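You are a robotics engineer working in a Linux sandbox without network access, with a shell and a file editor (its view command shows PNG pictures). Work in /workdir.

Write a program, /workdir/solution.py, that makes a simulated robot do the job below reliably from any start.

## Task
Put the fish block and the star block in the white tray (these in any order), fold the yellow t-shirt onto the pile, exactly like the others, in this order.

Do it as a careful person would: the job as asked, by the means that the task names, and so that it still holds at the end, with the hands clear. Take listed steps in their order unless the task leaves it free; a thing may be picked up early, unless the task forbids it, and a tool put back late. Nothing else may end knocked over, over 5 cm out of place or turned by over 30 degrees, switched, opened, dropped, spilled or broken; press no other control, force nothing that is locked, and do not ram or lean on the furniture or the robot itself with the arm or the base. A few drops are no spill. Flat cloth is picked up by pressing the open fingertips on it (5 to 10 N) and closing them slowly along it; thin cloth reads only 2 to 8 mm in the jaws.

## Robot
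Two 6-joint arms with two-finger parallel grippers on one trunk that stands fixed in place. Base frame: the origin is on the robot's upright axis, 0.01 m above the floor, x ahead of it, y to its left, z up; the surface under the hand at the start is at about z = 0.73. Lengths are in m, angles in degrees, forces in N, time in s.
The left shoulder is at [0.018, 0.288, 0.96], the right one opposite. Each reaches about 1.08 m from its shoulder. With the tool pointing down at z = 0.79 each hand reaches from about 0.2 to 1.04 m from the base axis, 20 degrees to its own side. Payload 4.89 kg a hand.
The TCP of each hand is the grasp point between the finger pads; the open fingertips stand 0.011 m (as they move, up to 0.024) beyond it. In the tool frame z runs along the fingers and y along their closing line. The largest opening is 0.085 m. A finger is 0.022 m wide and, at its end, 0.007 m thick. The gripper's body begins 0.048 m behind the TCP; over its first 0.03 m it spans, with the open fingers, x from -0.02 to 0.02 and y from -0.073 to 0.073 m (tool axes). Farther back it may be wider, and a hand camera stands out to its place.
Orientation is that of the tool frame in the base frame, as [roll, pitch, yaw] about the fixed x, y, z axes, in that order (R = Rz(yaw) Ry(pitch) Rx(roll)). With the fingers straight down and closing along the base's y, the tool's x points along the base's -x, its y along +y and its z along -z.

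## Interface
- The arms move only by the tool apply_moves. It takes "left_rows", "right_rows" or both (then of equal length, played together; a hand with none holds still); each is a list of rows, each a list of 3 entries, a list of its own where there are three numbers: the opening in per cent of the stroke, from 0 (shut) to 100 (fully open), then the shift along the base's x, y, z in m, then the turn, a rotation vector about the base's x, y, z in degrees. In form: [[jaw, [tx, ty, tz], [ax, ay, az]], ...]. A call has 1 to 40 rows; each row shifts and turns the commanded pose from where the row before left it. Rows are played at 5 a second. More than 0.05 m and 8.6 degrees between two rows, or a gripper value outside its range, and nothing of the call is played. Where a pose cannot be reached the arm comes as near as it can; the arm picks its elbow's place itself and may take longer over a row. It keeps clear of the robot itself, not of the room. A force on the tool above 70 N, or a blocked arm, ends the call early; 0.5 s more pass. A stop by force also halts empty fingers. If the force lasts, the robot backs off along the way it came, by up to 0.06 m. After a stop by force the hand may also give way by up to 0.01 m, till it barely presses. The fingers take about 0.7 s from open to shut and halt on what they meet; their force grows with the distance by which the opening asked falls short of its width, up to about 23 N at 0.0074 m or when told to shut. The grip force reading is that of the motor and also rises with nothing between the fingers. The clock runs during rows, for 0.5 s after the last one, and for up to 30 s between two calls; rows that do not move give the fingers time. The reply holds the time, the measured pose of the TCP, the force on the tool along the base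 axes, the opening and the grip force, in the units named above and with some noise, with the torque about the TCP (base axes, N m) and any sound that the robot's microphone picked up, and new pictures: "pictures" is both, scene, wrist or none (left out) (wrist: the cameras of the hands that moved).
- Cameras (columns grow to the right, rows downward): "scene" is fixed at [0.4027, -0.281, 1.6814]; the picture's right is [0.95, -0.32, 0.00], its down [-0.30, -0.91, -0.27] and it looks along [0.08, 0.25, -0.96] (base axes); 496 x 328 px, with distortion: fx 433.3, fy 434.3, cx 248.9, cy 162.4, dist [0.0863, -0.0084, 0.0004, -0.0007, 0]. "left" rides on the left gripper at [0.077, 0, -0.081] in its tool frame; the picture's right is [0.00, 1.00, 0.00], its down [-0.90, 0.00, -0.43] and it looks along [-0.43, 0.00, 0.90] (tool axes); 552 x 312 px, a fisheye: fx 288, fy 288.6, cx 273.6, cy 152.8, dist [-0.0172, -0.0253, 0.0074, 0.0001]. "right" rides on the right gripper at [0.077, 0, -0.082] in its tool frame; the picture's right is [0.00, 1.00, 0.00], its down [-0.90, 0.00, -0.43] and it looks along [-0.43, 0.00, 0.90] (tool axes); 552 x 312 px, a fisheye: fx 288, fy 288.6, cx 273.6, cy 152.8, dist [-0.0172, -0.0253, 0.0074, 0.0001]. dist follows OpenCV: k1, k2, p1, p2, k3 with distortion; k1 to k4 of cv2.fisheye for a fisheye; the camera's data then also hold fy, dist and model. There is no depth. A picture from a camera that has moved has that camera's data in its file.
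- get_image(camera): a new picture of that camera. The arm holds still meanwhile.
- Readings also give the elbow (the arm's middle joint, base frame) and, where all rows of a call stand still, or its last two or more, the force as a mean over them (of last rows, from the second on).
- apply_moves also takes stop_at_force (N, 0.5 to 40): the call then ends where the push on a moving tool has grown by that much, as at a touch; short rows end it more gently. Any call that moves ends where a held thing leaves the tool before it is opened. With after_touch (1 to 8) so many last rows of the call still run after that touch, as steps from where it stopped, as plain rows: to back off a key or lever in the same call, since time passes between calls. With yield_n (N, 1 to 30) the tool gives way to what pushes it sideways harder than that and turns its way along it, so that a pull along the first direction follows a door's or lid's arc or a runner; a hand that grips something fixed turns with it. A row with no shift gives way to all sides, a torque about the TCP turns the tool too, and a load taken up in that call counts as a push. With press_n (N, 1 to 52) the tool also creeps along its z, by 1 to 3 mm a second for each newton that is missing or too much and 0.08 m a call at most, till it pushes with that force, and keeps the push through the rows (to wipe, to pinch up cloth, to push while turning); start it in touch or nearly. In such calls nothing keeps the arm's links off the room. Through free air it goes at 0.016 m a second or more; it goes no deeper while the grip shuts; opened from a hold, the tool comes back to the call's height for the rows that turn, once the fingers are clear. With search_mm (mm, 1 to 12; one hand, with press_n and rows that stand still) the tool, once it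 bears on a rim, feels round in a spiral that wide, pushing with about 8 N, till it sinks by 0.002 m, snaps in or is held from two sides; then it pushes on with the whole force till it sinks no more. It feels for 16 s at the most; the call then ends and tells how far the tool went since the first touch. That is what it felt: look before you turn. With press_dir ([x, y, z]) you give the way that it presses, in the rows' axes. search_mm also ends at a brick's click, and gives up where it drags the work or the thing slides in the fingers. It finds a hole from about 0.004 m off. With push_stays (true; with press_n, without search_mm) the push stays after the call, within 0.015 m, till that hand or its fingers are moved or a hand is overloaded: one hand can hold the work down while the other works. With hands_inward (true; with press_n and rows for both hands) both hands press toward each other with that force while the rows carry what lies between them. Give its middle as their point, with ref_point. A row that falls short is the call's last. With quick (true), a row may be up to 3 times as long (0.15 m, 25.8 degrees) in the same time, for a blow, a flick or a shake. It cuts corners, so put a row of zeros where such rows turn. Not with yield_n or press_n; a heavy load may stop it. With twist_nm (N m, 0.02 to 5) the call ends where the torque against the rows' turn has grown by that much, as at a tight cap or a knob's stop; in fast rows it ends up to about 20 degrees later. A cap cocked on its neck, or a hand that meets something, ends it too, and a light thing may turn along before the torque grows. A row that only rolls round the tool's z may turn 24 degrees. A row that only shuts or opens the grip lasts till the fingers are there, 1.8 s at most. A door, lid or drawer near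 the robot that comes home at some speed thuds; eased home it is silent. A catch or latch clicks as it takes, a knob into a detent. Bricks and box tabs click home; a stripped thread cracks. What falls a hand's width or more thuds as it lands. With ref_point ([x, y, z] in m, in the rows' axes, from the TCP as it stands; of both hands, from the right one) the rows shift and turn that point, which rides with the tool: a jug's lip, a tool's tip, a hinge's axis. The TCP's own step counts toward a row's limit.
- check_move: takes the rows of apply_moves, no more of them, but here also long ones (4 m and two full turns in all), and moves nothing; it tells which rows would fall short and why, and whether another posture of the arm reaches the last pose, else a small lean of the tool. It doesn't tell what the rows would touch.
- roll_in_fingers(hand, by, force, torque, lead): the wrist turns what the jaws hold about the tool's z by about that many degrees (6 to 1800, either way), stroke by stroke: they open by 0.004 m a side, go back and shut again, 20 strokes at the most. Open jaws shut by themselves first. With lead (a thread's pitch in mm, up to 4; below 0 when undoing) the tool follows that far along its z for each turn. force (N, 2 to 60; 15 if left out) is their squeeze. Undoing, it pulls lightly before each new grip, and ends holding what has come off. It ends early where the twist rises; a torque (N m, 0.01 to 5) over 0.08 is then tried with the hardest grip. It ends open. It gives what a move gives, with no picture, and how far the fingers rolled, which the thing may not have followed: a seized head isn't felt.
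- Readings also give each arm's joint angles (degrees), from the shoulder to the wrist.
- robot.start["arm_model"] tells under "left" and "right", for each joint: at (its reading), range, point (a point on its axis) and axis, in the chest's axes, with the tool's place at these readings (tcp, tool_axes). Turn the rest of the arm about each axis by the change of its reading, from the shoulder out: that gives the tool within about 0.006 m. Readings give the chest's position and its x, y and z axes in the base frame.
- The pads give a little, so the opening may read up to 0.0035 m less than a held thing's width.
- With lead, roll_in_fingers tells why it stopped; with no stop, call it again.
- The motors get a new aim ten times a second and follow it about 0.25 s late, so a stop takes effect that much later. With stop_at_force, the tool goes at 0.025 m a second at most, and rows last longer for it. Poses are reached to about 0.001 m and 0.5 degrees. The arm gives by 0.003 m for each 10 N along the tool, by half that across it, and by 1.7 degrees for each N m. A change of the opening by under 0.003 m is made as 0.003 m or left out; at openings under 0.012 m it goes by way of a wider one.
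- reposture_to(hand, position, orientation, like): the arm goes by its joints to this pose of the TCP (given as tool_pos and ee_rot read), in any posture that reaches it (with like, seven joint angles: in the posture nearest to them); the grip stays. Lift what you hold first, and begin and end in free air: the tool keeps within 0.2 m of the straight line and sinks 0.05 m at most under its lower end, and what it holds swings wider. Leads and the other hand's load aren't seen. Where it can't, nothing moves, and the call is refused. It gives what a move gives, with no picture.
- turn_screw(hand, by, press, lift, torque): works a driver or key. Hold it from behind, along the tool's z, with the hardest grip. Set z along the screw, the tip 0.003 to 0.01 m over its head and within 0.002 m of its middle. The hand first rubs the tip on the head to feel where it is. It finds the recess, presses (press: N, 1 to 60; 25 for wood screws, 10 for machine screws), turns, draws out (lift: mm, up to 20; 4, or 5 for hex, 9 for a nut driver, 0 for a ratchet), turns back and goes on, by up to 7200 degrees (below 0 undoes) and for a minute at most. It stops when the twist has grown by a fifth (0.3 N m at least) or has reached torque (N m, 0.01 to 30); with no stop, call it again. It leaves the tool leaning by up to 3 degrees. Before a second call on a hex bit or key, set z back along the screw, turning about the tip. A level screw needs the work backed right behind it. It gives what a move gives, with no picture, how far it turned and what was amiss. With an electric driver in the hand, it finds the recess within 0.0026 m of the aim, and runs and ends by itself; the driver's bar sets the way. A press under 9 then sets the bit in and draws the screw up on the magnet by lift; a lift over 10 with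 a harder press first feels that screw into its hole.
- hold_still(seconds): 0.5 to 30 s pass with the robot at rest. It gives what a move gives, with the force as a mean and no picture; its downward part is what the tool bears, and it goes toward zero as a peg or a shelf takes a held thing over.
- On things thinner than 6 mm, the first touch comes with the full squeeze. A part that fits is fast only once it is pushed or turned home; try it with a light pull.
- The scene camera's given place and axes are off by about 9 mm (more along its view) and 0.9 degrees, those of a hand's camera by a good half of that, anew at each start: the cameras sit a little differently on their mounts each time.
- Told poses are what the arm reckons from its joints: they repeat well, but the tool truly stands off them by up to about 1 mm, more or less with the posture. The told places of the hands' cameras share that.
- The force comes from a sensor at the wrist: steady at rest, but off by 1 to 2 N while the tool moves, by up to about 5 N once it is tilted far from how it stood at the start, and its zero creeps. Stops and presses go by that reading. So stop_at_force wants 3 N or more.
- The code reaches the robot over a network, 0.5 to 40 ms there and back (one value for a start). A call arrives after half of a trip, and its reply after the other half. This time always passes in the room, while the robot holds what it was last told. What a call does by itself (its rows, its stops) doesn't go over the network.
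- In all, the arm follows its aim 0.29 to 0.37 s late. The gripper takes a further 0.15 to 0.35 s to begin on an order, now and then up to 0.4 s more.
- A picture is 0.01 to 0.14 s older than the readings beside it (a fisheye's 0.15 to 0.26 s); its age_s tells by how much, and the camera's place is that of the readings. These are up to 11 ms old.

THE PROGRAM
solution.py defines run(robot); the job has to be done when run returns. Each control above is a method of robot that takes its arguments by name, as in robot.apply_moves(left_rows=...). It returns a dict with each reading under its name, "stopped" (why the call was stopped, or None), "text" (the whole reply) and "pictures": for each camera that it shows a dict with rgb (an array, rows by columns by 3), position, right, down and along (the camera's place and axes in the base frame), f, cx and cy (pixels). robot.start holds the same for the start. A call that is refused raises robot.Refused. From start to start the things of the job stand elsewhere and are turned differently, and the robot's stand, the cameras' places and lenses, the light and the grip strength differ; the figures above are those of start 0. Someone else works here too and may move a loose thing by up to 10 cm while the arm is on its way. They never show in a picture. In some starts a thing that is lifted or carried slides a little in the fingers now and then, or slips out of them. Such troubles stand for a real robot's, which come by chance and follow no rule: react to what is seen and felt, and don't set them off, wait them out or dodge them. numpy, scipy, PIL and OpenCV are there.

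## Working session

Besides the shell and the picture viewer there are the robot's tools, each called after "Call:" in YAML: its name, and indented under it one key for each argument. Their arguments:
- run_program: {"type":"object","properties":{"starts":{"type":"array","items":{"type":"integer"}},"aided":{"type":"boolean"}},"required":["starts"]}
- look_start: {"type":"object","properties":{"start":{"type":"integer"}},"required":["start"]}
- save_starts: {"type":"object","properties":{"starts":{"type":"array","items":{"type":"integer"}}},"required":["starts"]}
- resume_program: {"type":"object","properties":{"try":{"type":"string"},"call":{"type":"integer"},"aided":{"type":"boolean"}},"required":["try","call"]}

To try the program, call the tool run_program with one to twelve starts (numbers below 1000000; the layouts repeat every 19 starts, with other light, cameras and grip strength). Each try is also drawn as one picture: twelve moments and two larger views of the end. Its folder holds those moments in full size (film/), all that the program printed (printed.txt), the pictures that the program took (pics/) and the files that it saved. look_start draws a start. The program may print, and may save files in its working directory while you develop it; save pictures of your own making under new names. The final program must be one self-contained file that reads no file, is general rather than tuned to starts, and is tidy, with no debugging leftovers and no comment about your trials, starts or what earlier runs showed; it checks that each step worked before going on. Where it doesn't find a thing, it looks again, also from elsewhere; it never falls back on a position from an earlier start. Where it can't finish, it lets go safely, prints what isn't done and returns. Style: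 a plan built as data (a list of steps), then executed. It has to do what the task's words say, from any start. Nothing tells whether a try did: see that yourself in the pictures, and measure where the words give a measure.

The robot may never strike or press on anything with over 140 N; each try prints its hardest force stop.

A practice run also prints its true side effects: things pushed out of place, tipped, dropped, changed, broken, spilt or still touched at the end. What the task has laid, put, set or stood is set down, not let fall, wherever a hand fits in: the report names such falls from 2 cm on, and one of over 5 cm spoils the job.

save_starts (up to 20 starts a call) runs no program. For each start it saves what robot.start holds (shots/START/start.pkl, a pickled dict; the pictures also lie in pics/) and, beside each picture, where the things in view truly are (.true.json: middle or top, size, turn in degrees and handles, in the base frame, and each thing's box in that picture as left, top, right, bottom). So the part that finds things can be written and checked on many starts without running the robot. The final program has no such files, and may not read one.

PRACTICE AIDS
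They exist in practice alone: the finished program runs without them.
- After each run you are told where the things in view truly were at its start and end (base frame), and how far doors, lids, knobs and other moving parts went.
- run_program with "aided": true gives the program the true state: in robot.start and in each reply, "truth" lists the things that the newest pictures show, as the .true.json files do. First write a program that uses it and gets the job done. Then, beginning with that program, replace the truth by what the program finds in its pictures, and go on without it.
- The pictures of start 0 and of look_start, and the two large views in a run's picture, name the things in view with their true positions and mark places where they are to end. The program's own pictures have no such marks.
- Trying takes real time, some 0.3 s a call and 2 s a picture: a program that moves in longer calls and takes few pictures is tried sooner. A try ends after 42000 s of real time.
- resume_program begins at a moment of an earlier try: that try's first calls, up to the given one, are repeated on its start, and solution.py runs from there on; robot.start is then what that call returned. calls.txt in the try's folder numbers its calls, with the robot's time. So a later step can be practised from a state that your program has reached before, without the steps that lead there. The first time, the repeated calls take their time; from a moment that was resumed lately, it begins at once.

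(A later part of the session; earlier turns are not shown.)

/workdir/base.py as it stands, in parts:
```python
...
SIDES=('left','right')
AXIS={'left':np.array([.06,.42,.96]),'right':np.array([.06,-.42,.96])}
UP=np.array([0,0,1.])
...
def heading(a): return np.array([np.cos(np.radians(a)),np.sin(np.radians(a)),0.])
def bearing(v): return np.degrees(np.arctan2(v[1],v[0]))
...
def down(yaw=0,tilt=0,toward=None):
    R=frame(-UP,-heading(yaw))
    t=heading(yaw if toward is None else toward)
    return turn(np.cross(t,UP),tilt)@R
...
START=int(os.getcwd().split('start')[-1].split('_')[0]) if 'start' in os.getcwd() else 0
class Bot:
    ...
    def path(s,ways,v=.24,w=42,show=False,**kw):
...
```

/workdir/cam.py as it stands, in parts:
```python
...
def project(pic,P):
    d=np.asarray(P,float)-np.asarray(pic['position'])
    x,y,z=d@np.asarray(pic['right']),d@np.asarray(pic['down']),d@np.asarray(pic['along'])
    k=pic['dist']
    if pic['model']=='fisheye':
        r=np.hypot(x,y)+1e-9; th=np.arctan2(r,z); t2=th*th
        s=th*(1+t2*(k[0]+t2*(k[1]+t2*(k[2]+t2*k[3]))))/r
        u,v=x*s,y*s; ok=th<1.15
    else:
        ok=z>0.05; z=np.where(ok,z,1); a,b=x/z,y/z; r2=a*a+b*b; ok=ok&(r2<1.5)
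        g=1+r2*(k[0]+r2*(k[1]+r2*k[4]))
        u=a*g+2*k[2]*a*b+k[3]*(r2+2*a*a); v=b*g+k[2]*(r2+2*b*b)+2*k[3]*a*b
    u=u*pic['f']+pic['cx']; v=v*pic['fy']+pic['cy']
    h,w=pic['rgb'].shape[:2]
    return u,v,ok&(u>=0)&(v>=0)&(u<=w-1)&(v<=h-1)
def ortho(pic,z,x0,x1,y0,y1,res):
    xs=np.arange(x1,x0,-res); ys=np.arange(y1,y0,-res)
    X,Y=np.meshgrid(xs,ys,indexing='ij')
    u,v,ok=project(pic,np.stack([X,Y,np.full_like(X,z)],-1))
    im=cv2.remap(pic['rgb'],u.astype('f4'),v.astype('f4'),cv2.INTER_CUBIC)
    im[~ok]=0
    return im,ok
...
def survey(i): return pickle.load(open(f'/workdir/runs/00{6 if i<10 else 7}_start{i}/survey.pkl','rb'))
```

View /workdir/runs/012_start5/film.png

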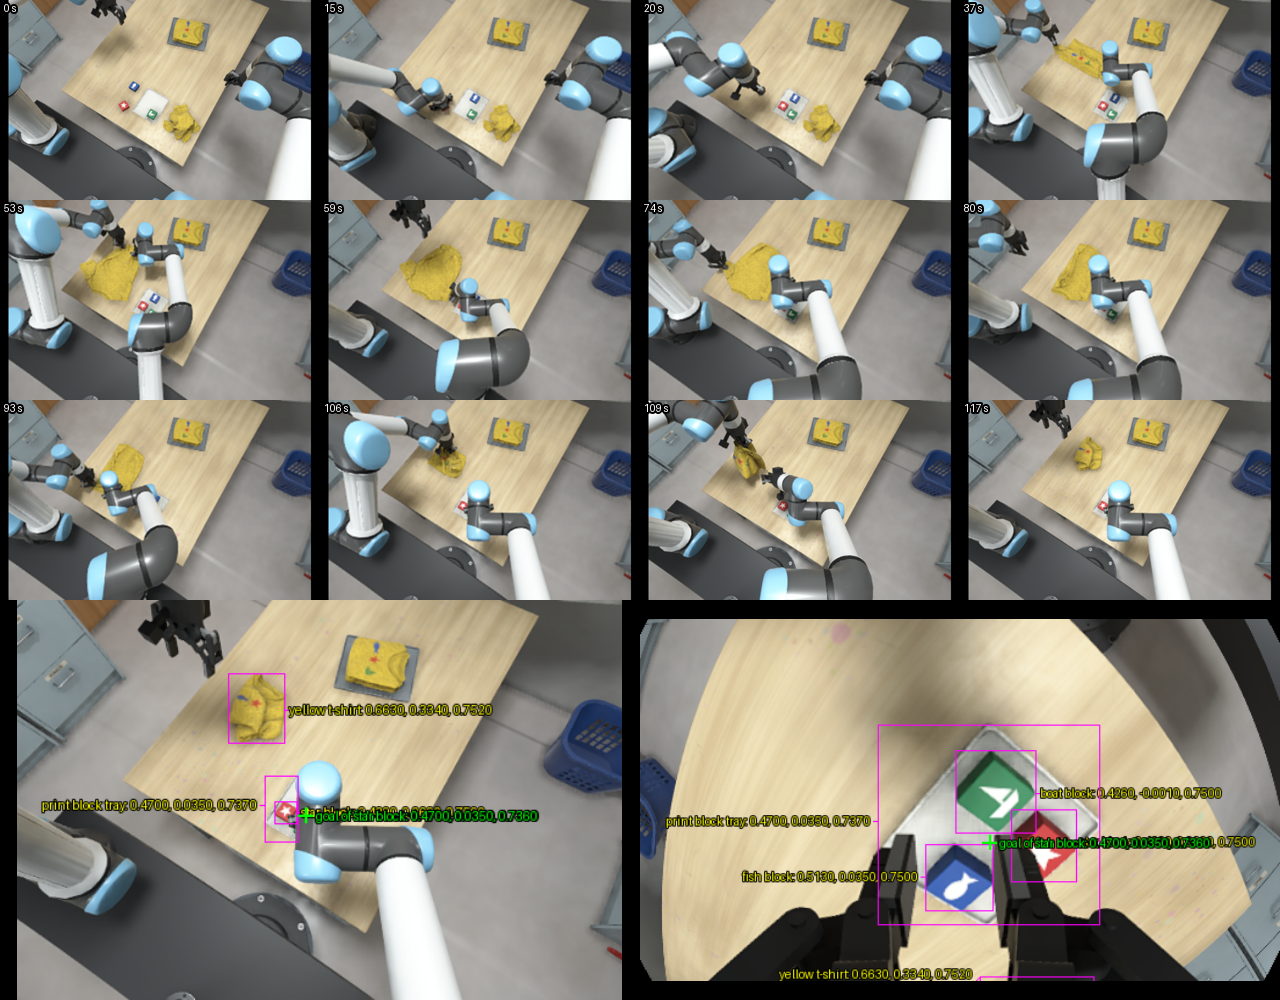

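```bash
cd /workdir && cat > e.py <<'E'
def run(robot):
    b=Bot(robot); rng=np.random.default_rng(START); out=[]; t0=time.time()
    def rows(h,poses):
        p,R=b.p[h],b.R[h]; o=[]
        for q,S in poses:
            o.append([float(b.jaw[h]),(q-p).tolist(),Rot.from_matrix(S@R.T).as_rotvec(degrees=True).tolist()]); p,R=q,S
        return o
    b.path([{'left':([.55,.35,1.0],down(0),45 if START%2 else 0),'right':([.55,-.35,1.0],down(0),45 if START%2 else 0)}])
    while time.time()-t0<150:
        if len(out)%4<3:
            c=np.array([rng.uniform(.45,.8),rng.uniform(-.25,.25),rng.uniform(.76,.95)]); a=90+rng.uniform(-90,90); d=heading(a)
            P={}
            for h,s in(('left',1),('right',-1)):
                R=down(bearing(c-AXIS[h])+rng.uniform(-100,100),-rng.uniform(0,15),a+90-90*s+rng.uniform(-90,90))
                P[h]=[(c+s*d*(.18-.005*k),R) for k in range(34)]
        else:
            h=SIDES[rng.integers(2)]; s=1 if h=='left' else -1
            c=np.array([.48,s*rng.uniform(-.1,.4),rng.uniform(.76,1.15)]); R=down(-s*45+rng.uniform(-100,100),rng.uniform(0,20),rng.uniform(0,360))
            P={h:[(c-[.01*k,0,0],R) for k in range(34)]}
        try: r=robot.check_move(**{h+'_rows':rows(h,P[h]) for h in P})
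        except robot.Refused as e: r={'text':'REF '+str(e)}
        out.append((P,{k:v for k,v in r.items() if k!='pictures'}))
    pickle.dump(out,open('chk.pkl','wb')); print(len(out))
E
cat base.py e.py > solution.py
```

```text
(no output)
```

Call:
run_program:
  starts: [0,1]
  aided: true

```text
start 0: the program ran to its end; ended at 19 s after 961 calls; force stops 0; side effects: none; picture: runs/013_start0/film.png
truly, at the start (base frame, m): fish block middle [0.74, -0.067, 0.744], turned 130.0 degrees; white tray top [0.607, -0.126, 0.734], turned 135.0 degrees; star block middle [0.65, 0.019, 0.744], turned 164.0 degrees; yellow t-shirt middle [0.457, -0.282, 0.764], its own corners (two of the hem, then the upper outer ends) [[0.508, -0.194, 0.734], [0.437, -0.253, 0.732], [0.357, -0.274, 0.734], [0.546, -0.331, 0.731]], the middle of its top edge [0.413, -0.376, 0.741], 23% lying open; boat block middle [0.551, -0.119, 0.748], turned 135.0 degrees; print block tray middle [0.607, -0.126, 0.736], turned 135.0 degrees
truly, at the end (base frame, m): fish block middle [0.74, -0.067, 0.744], turned 130.0 degrees; white tray top [0.607, -0.126, 0.734], turned 135.0 degrees; star block middle [0.65, 0.019, 0.744], turned 164.0 degrees; yellow t-shirt middle [0.457, -0.282, 0.764], its own corners (two of the hem, then the upper outer ends) [[0.508, -0.194, 0.734], [0.437, -0.253, 0.732], [0.357, -0.274, 0.734], [0.546, -0.331, 0.731]], the middle of its top edge [0.413, -0.376, 0.741], 23% lying open; boat block middle [0.551, -0.119, 0.748], turned 135.0 degrees; print block tray middle [0.607, -0.126, 0.736], turned 135.0 degrees
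960

start 1: the program ran to its end; ended at 19 s after 973 calls; force stops 0; side effects: none; picture: runs/013_start1/film.png
truly, at the start (base frame, m): fish block middle [0.659, 0.144, 0.754], turned -140.0 degrees; white tray top [0.731, 0.049, 0.745], turned -144.0 degrees; star block middle [0.573, 0.113, 0.754], turned -146.0 degrees; yellow t-shirt middle [0.815, -0.163, 0.774], its own corners (two of the hem, then the upper outer ends) [[0.732, -0.103, 0.744], [0.784, -0.18, 0.742], [0.798, -0.261, 0.744], [0.872, -0.079, 0.741]], the middle of its top edge [0.904, -0.215, 0.751], 23% lying open; print block tray middle [0.731, 0.049, 0.746], turned -144.0 degrees; boat block middle [0.715, -0.006, 0.758], turned -144.0 degrees
truly, at the end (base frame, m): fish block middle [0.659, 0.144, 0.754], turned -140.0 degrees; white tray top [0.731, 0.049, 0.745], turned -144.0 degrees; star block middle [0.573, 0.113, 0.754], turned -146.0 degrees; yellow t-shirt middle [0.815, -0.163, 0.774], its own corners (two of the hem, then the upper outer ends) [[0.732, -0.103, 0.744], [0.784, -0.18, 0.742], [0.798, -0.261, 0.744], [0.872, -0.079, 0.741]], the middle of its top edge [0.904, -0.215, 0.751], 23% lying open; print block tray middle [0.731, 0.049, 0.746], turned -144.0 degrees
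972
```

```bash
cd /workdir && python3 -c "
import pickle
o=pickle.load(open('runs/013_start0/chk.pkl','rb'))
for P,r in o[:5]: print({k:str(v)[:700] for k,v in r.items() if k!='text'});print()
"
```

```text
{'stopped': 'None', 'left hand would fall short': 'row 1, 2, 3, 4, 5, 6, 7, 8, 9, 10, 11, 12, 13, 14 (row 1: joint 3 at its end (1 is at the shoulder); short by 0.072 m and 3.0 degrees; another posture of the arm reaches the last pose)', 'truth': "[{'name': 'fish block', 'centre': [0.74, -0.067, 0.744], 'size': [0.046, 0.046, 0.028], 'yaw': 130.0, 'tilt': 0, 'foot_top_z': [0.73, 0.758]}, {'name': 'white tray', 'top': [0.607, -0.126, 0.734], 'size': [0.16, 0.14], 'yaw': 135.0}, {'name': 'star block', 'centre': [0.65, 0.019, 0.744], 'size': [0.046, 0.046, 0.028], 'yaw': 164.0, 'tilt': 0, 'foot_top_z': [0.73, 0.758]}, {'name': 'yellow t-shirt', 'centre': [0.457, -0.282, 0.764], 'corners': [[0.416, -0.38, 0.733], [0.559, -0.344, 0.739], [0.478, -0.178, 0.739], [0.355, -0.263, 0.745]], 'top_z': 0.846, 'own_corners': [[0.508, -0.194, 0.734], [0.437, -0.253, 0.732], [0.357, -0.274, 0.734], [0.546, -0.331, 0.731]], 'lies_open': 0.23, 'neck': "}

{'stopped': 'None', 'left hand would fall short': 'row 1, 2, 3, 4, 5, 6, 7, 8, 9, 10, 11, 12, 13, 14, 15, 16, 17, 18, 19, 20, 21, 22, 23, 24, 25, 26, 27, 28, 29, 30, 31, 32, 33, 34 (row 1: joint 3 at its end (1 is at the shoulder); short by 0.19 m and 1.0 degrees; no clear posture reaches the last pose from here; it does with the tool turned by [-21.0, -22.0, 1.0] degrees about the base axes)', 'truth': "[{'name': 'fish block', 'centre': [0.74, -0.067, 0.744], 'size': [0.046, 0.046, 0.028], 'yaw': 130.0, 'tilt': 0, 'foot_top_z': [0.73, 0.758]}, {'name': 'white tray', 'top': [0.607, -0.126, 0.734], 'size': [0.16, 0.14], 'yaw': 135.0},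 {'name': 'star block', 'centre': [0.65, 0.019, 0.744], 'size': [0.046, 0.046, 0.028], 'yaw': 164.0, 'tilt': 0, 'foot_top_z': [0.73, 0.758]}, {'name': 'yellow t-shirt', 'centre': [0.457, -0.282, 0.764], 'corners': [[0.416, -0.38, 0.733], [0.559, -0.344, 0.739], [0.478, -0.178, 0.739], [0.355, -0.263, 0.745]], 'top_z': 0.846, 'own_corners': [[0.508, -0.194, 0.734], [0.437, -0.253, 0.732], [0.357, -0.274, 0.734], [0.546, -0.331, 0.731]], 'lies_open': 0.23, 'neck': "}

{'stopped': 'None', 'left hand would fall short': 'row 31 (row 31: the arm would meet the other arm; short by 0.005 m and 0.0 degrees; another posture of the arm reaches the last pose)', 'truth': "[{'name': 'fish block', 'centre': [0.74, -0.067, 0.744], 'size': [0.046, 0.046, 0.028], 'yaw': 130.0, 'tilt': 0, 'foot_top_z': [0.73, 0.758]}, {'name': 'white tray', 'top': [0.607, -0.126, 0.734], 'size': [0.16, 0.14], 'yaw': 135.0}, {'name': 'star block', 'centre': [0.65, 0.019, 0.744], 'size': [0.046, 0.046, 0.028], 'yaw': 164.0, 'tilt': 0, 'foot_top_z': [0.73, 0.758]}, {'name': 'yellow t-shirt', 'centre': [0.457, -0.282, 0.764], 'corners': [[0.416, -0.38, 0.733], [0.559, -0.344, 0.739], [0.478, -0.178, 0.739], [0.355, -0.263, 0.745]], 'top_z': 0.846, 'own_corners': [[0.508, -0.194, 0.734], [0.437, -0.253, 0.732], [0.357, -0.274, 0.734], [0.546, -0.331, 0.731]], 'lies_open': 0.23, 'neck': "}

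{'stopped': 'None', 'right hand would fall short': "row 32, 33, 34 (row 32: the arm would meet the robot's body; short by 0.008 m and 0.0 degrees; no clear posture reaches the last pose from here)", 'truth': "[{'name': 'fish block', 'centre': [0.74, -0.067, 0.744], 'size': [0.046, 0.046, 0.028], 'yaw': 130.0, 'tilt': 0, 'foot_top_z': [0.73, 0.758]}, {'name': 'white tray', 'top': [0.607, -0.126, 0.734], 'size': [0.16, 0.14], 'yaw': 135.0}, {'name': 'star block', 'centre': [0.65, 0.019, 0.744], 'size': [0.046, 0.046, 0.028], 'yaw': 164.0, 'tilt': 0, 'foot_top_z': [0.73, 0.758]}, {'name': 'yellow t-shirt', 'centre': [0.457, -0.282, 0.764], 'corners': [[0.416, -0.38, 0.733], [0.559, -0.344, 0.739], [0.478, -0.178, 0.739], [0.355, -0.263, 0.745]], 'top_z': 0.846, 'own_corners': [[0.508, -0.194, 0.734], [0.437, -0.253, 0.732], [0.357, -0.274, 0.734], [0.546, -0.331, 0.731]], 'lies_open': 0.23, 'neck': "}

{'stopped': 'None', 'every row is in reach': '', 'truth': "[{'name': 'fish block', 'centre': [0.74, -0.067, 0.744], 'size': [0.046, 0.046, 0.028], 'yaw': 130.0, 'tilt': 0, 'foot_top_z': [0.73, 0.758]}, {'name': 'white tray', 'top': [0.607, -0.126, 0.734], 'size': [0.16, 0.14], 'yaw': 135.0}, {'name': 'star block', 'centre': [0.65, 0.019, 0.744], 'size': [0.046, 0.046, 0.028], 'yaw': 164.0, 'tilt': 0, 'foot_top_z': [0.73, 0.758]}, {'name': 'yellow t-shirt', 'centre': [0.457, -0.282, 0.764], 'corners': [[0.416, -0.38, 0.733], [0.559, -0.344, 0.739], [0.478, -0.178, 0.739], [0.355, -0.263, 0.745]], 'top_z': 0.846, 'own_corners': [[0.508, -0.194, 0.734], [0.437, -0.253, 0.732], [0.357, -0.274, 0.734], [0.546, -0.331, 0.731]], 'lies_open': 0.23, 'neck': "}
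```

```bash
cd /workdir && cat > kin.py <<'E'
import numpy as np
from base import *
INW={'left':-1,'right':1}
def nrm(v): return v/(np.linalg.norm(v,axis=-1,keepdims=True)+1e-12)
def posture(h,p,R):
    """vectorised: p (...,3), R (...,3,3) -> dict"""
    s=INW[h]; x,y,z=R[...,0],R[...,1],R[...,2]
    W=p-.242*z; d=W-AXIS[h]; r=np.hypot(d[...,0],d[...,1])
    phi=np.arctan2(d[...,1],d[...,0])-s*np.arcsin(np.minimum(1,.134/r))
    e=np.stack([np.cos(phi),np.sin(phi),0*phi],-1); n=np.cross(UP,e)
    a5=nrm(np.cross(z,n)); P5=W-.1*a5; P4=P5-s*.127*n
    J=P4-AXIS[h]; a=(J*e).sum(-1); D=np.hypot(a,J[...,2])
    el=np.arctan2(J[...,2],a)+np.arccos(np.clip((D*D+.425**2-.392**2)/(2*D*.425),-1,1))
    E=AXIS[h]+.425*(np.cos(el)[...,None]*e+np.sin(el)[...,None]*UP)
    q6=np.degrees(np.arctan2(-(y*a5).sum(-1),-(x*a5).sum(-1)))
    return dict(W=W,n=s*n,a5=a5,P5=P5,P4=P4,E=E,D=D,q6=q6,x=x,y=y,z=z,p=p,S=AXIS[h]+0*p)
def segdist(a,b,c,d):
    u,v,w=b-a,d-c,a-c
    A,B,C,D,E=(u*u).sum(-1)+1e-12,(u*v).sum(-1),(v*v).sum(-1)+1e-12,(u*w).sum(-1),(v*w).sum(-1)
    s=np.clip((B*E-C*D)/(A*C-B*B+1e-14),0,1); t=np.clip((B*s+E)/C,0,1); s=np.clip((B*t-D)/A,0,1)
    return np.linalg.norm(w+s[...,None]*u-t[...,None]*v,axis=-1)
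NAMES='upper elbow fore w1 w2 w3 grip knuck fing cam'.split()
def caps(k,jaw=0):
    n,p,x,y,z=k['n'],k['p'],k['x'],k['y'],k['z']
    C=[(k['S']+.138*n,k['E']+.138*n,.05),(k['E']+.147*n,k['E']+.027*n,.055),(k['E']+.007*n,k['P4'],.038),(k['P4']-.02*n,k['P4']+.12*n,.04),
       (k['P5']-.02*k['a5'],k['W'],.04),(k['W']-.02*z,k['W']+.08*z,.04),(k['W']+.08*z,p-.1*z,.04),(p-.07*z-.045*y,p-.07*z+.045*y,.022),(p+.005*z-jaw*.000425*y,p+.005*z+jaw*.000425*y,.018),(p+.077*x-.09*z,p+.08*x-.1*z,.025)]
    return np.stack([c[0] for c in C],-2),np.stack([c[1] for c in C],-2),np.array([c[2] for c in C])
def gaps(kl,kr,jaw):
    a,b,r=caps(kl,jaw); c,d,_=caps(kr,jaw)
    return segdist(a[...,:,None,:],b[...,:,None,:],c[...,None,:,:],d[...,None,:,:])-r[:,None]-r[None,:]
E
cat > fit.py <<'E'
from kin import *
import re,collections
res=collections.defaultdict(list); body=[]; free=[]; Ds=[]
for i in (0,1):
  for P,r in pickle.load(open(f'runs/013_start{i}/chk.pkl','rb')):
    K={h:posture(h,np.array([q[0] for q in P[h]]),np.array([q[1] for q in P[h]])) for h in P}
    f=[(int(m.group(1)),m.group(2),h,r[h+' hand would fall short']) for h in P for m in [re.search(r'\(row (\d+): ([^;]*)',r.get(h+' hand would fall short',''))] if m]
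    if not f:
        if len(P)==2: free.append(gaps(K['left'],K['right'],45*i).min())
        continue
    n,why,h,txt=min(f)
    if 'joint 3' in why and n>1: Ds.append(K[h]['D'][n-2])
    if 'other arm' in why and n>1 and len(P)==2:
        g=gaps(K['left'],K['right'],45*i)[n-1]; a,b=np.unravel_index(g.argmin(),g.shape); res[tuple(sorted((NAMES[a],NAMES[b])))].append(g.min())
    elif 'body' in why and len(P)==1: body.append((h,n,{k:v[n-1] for k,v in K[h].items()}))
    else: res[why[:30],n>1].append(K[h]['D'][n-1])
for k,v in res.items(): print(k,len(v),np.percentile(v,[0,10,50,90,100]))
print('free',len(free),np.percentile(free,[0,10,50]) if free else ''); print('D',np.sort(Ds))
import matplotlib; matplotlib.use('Agg')
E
python3 fit.py 2>&1 | tail -40; python3 - <<'E'
import os;os.chdir('/workdir')
exec(open('fit.py').read().split('for k,v in res')[0])
B=sorted(body,key=lambda b:b[2]['p'][2])
for h,n,k in B[::7]:
    a,b,r=caps(k); lo=np.minimum(a,b)[:,0]-r
    print(h[0],n,k['p'],'D %.2f'%k['D'],lo[3:])
E
```

```text
('joint 3 at its end (1 is at th', False) 212 [0.821 0.829 0.863 0.948 1.007]
('w2', 'w3') 54 [-0.005 -0.004 -0.     0.004  0.005]
('joint 3 at its end (1 is at th', True) 34 [0.82  0.821 0.822 0.824 0.825]
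('knuck', 'knuck') 99 [-0.044 -0.042 -0.035 -0.021 -0.   ]
('cam', 'grip') 53 [-0.063 -0.053 -0.041 -0.019 -0.003]
('grip', 'grip') 32 [-0.031 -0.028 -0.02  -0.008 -0.006]
('cam', 'knuck') 13 [-0.026 -0.025 -0.017 -0.003 -0.002]
('grip', 'knuck') 45 [-0.038 -0.035 -0.028 -0.013 -0.004]
('the arm would meet the other a', False) 7 [0.61  0.638 0.715 0.814 0.822]
('cam', 'cam') 2 [-0.01  -0.01  -0.008 -0.006 -0.005]
('fing', 'fing') 3 [-0.031 -0.03  -0.028 -0.022 -0.02 ]
("the arm can't take that pose f", True) 4 [0.336 0.34  0.357 0.372 0.375]
('joint 6 at its end (1 is at th', True) 1 [0.361 0.361 0.361 0.361 0.361]
('the arm would meet the other a', True) 1 [0.615 0.615 0.615 0.615 0.615]
free 895 [-0.08  -0.059 -0.041]
D [0.817 0.817 0.817 0.817 0.818 0.818 0.818 0.818 0.818 0.818 0.818 0.818 0.819 0.819 0.819 0.819 0.82  0.82  0.82  0.82  0.82  0.82  0.82  0.82  0.821 0.821 0.821 0.821 0.821 0.821 0.821 0.821 0.821
 0.821]
Traceback (most recent call last):
  File "/workdir/fit.py", line 19, in <module>
    import matplotlib; matplotlib.use('Agg')
    ^^^^^^^^^^^^^^^^^
ModuleNotFoundError: No module named 'matplotlib'
l 23 [0.26  0.363 0.761] D 0.14 [0.146 0.151 0.252 0.24  0.211 0.241 0.283]
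l 29 [0.2   0.205 0.765] D 0.14 [0.082 0.061 0.166 0.163 0.143 0.182 0.22 ]
l 16 [0.33  0.398 0.771] D 0.15 [0.126 0.188 0.289 0.289 0.269 0.312 0.263]
l 30 [ 0.19  -0.06   0.777] D 0.37 [0.099 0.083 0.144 0.146 0.132 0.172 0.111]
r 22 [ 0.27  -0.26   0.786] D 0.15 [0.147 0.131 0.244 0.238 0.213 0.252 0.219]
r 18 [ 0.31  -0.377  0.79 ] D 0.14 [0.144 0.141 0.259 0.263 0.254 0.292 0.223]
l 32 [ 0.17  -0.031  0.795] D 0.35 [0.091 0.074 0.135 0.133 0.116 0.152 0.095]
l 32 [ 0.17  -0.017  0.8  ] D 0.32 [0.025 0.011 0.051 0.081 0.095 0.154 0.064]
r 32 [ 0.17  -0.062  0.809] D 0.34 [0.139 0.122 0.175 0.157 0.144 0.151 0.108]
l 32 [0.17  0.023 0.813] D 0.35 [0.127 0.11  0.166 0.152 0.161 0.151 0.089]
l 13 [0.36  0.338 0.819] D 0.14 [0.133 0.158 0.266 0.287 0.292 0.343 0.261]
l 33 [0.16  0.094 0.824] D 0.24 [ 0.009 -0.006  0.043  0.072  0.095  0.143  0.04 ]
l 28 [0.21  0.131 0.844] D 0.15 [0.062 0.042 0.143 0.153 0.142 0.193 0.135]
r 17 [ 0.32  -0.298  0.858] D 0.14 [0.111 0.106 0.218 0.241 0.262 0.303 0.202]
r 27 [ 0.22  -0.164  0.884] D 0.15 [0.044 0.023 0.123 0.145 0.177 0.203 0.096]
r 25 [ 0.24  -0.304  0.901] D 0.20 [0.081 0.107 0.214 0.209 0.179 0.222 0.22 ]
r 20 [ 0.29  -0.354  0.922] D 0.19 [0.036 0.107 0.2   0.219 0.215 0.273 0.28 ]
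l 25 [0.24  0.389 0.94 ] D 0.25 [0.059 0.148 0.221 0.213 0.194 0.221 0.174]
l 34 [0.15  0.276 0.953] D 0.24 [ 0.011 -0.009  0.11   0.11   0.11   0.132  0.052]
l 27 [0.22  0.278 0.973] D 0.26 [0.036 0.073 0.183 0.182 0.168 0.202 0.139]
l 24 [0.25  0.395 0.992] D 0.28 [0.049 0.124 0.216 0.214 0.213 0.232 0.155]
l 33 [0.16 0.3  1.01] D 0.28 [-0.048 -0.043  0.07   0.089  0.082  0.143  0.097]
r 23 [ 0.26  -0.397  1.025] D 0.32 [0.045 0.138 0.22  0.22  0.214 0.242 0.168]
r 34 [ 0.15  -0.303  1.04 ] D 0.32 [-0.029 -0.025  0.092  0.099  0.121  0.132  0.038]
r 26 [ 0.23  -0.366  1.069] D 0.37 [0.042 0.136 0.207 0.2   0.199 0.211 0.141]
l 27 [0.22  0.397 1.104] D 0.39 [0.019 0.097 0.187 0.184 0.168 0.202 0.144]
l 30 [0.19  0.351 1.145] D 0.43 [-0.005  0.067  0.159  0.155  0.14   0.172  0.114]
```

```bash
cd /workdir
python3 - <<'E'
from cam import *
out=[];res=0.002
for i in (17,0):
    s,t=survey(i);z=t['fish block']['foot_top_z'][0]
    print(i,{k:(v.get('centre',v.get('top')),v.get('yaw')) for k,v in t.items()},t['yellow t-shirt']['own_corners'])
    c='hl' if i==17 else 'hr'
    acc,ok=ortho(s[c],z,0.1,1.3,-.7,0.8,res)
    o,_=ortho(s['hl' if c=='hr' else 'hr'],z,0.1,1.3,-.7,.8,res)
    acc=np.ascontiguousarray(np.where((acc.astype(int).sum(-1)<170)[...,None],o,acc))
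    for y in(.42,-.42):
        for r,col in((.35,(0,255,0)),(.92,(255,0,0)),(1.05,(0,0,255))):
            cv2.circle(acc,(int((0.8-y)/res),int((1.3-.06)/res)),int(r/res),col,1)
    for x in np.arange(.2,1.3,.1):
        for y in np.arange(-.6,.8,.1): cv2.circle(acc,(int(round((0.8-y)/res)),int(round((1.3-x)/res))),4 if abs(y)<.01 and abs(x-.6)<.01 else 1,(255,0,255),-1)
    out.append(acc)
cv2.imwrite('view/z.png',np.hstack(out)[...,::-1])
E
```

```text
17 {'fish block': ([0.677, 0.146, 0.752], -145.0), 'white tray': ([0.73, 0.015, 0.743], -136.0), 'star block': ([0.582, 0.076, 0.752], -149.0), 'yellow t-shirt': ([0.85, -0.146, 0.772], None), 'print block tray': ([0.73, 0.015, 0.744], -136.0), 'boat block': ([0.722, -0.042, 0.756], -136.0)} [[0.767, -0.087, 0.742], [0.82, -0.164, 0.74], [0.834, -0.244, 0.743], [0.907, -0.062, 0.739]]
0 {'fish block': ([0.74, -0.067, 0.744], 130.0), 'white tray': ([0.607, -0.126, 0.734], 135.0), 'star block': ([0.65, 0.019, 0.744], 164.0), 'yellow t-shirt': ([0.457, -0.282, 0.764], None), 'boat block': ([0.551, -0.119, 0.748], 135.0), 'print block tray': ([0.607, -0.126, 0.736], 135.0)} [[0.508, -0.194, 0.734], [0.437, -0.253, 0.732], [0.357, -0.274, 0.734], [0.546, -0.331, 0.731]]
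```

View /workdir/view/z.png

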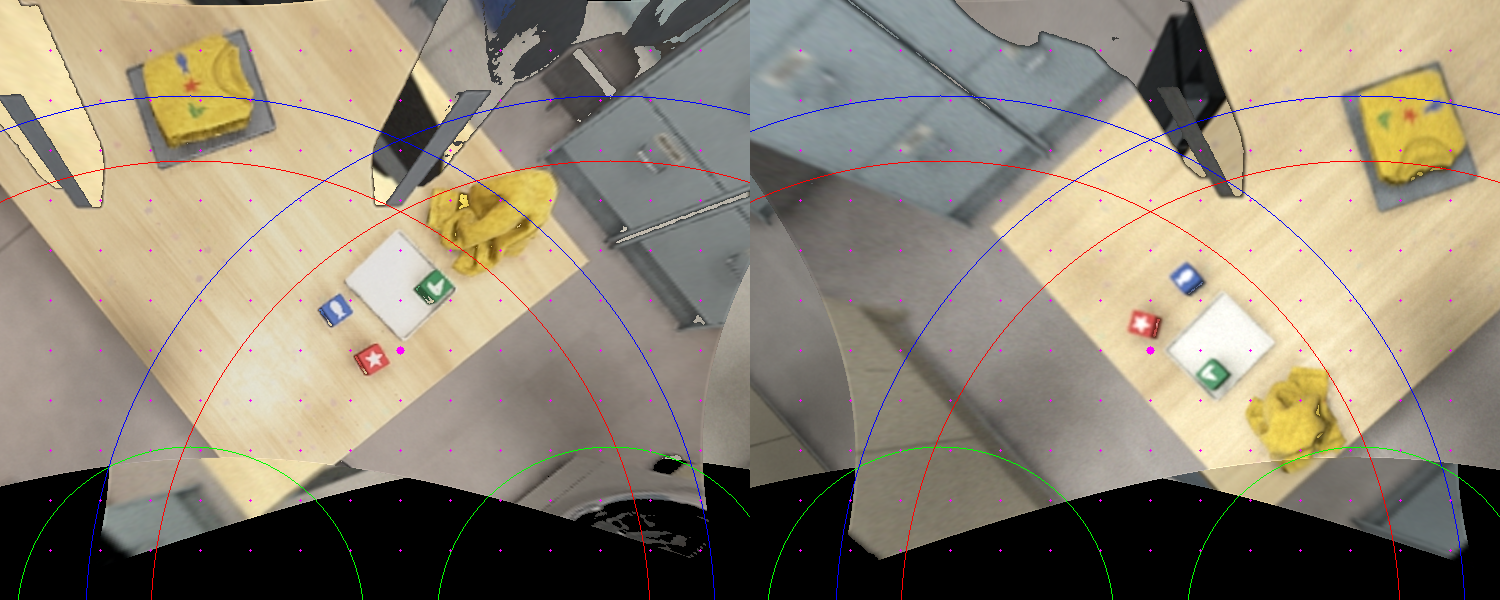

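```bash
cd /workdir && python3 - <<'E'
from cam import *
out=[];res=0.0012
for i in range(19):
    s,t=survey(i);z=t['fish block']['foot_top_z'][1]
    c=(np.array(t['fish block']['centre'])+t['star block']['centre']+2*np.array(t['white tray']['top']))/4
    im,ok=ortho(s['tray'],z,c[0]-.18,c[0]+.18,c[1]-.18,c[1]+.18,res); im=np.ascontiguousarray(im[:298,:298])
    cv2.putText(im,str(i),(5,20),0,.7,(255,0,255),2); out.append(im)
out.append(0*im)
cv2.imwrite('view/z.png',np.vstack([np.hstack(out[k*5:k*5+5]) for k in range(4)])[...,::-1])
print(s['tray']['position'],s['tray'].keys())
E
```

```text
[ 0.5782 -0.0586  1.0883] dict_keys(['position', 'right', 'down', 'along', 'f', 'cx', 'cy', 'fy', 'dist', 'model', 'age_s', 'rgb'])
```

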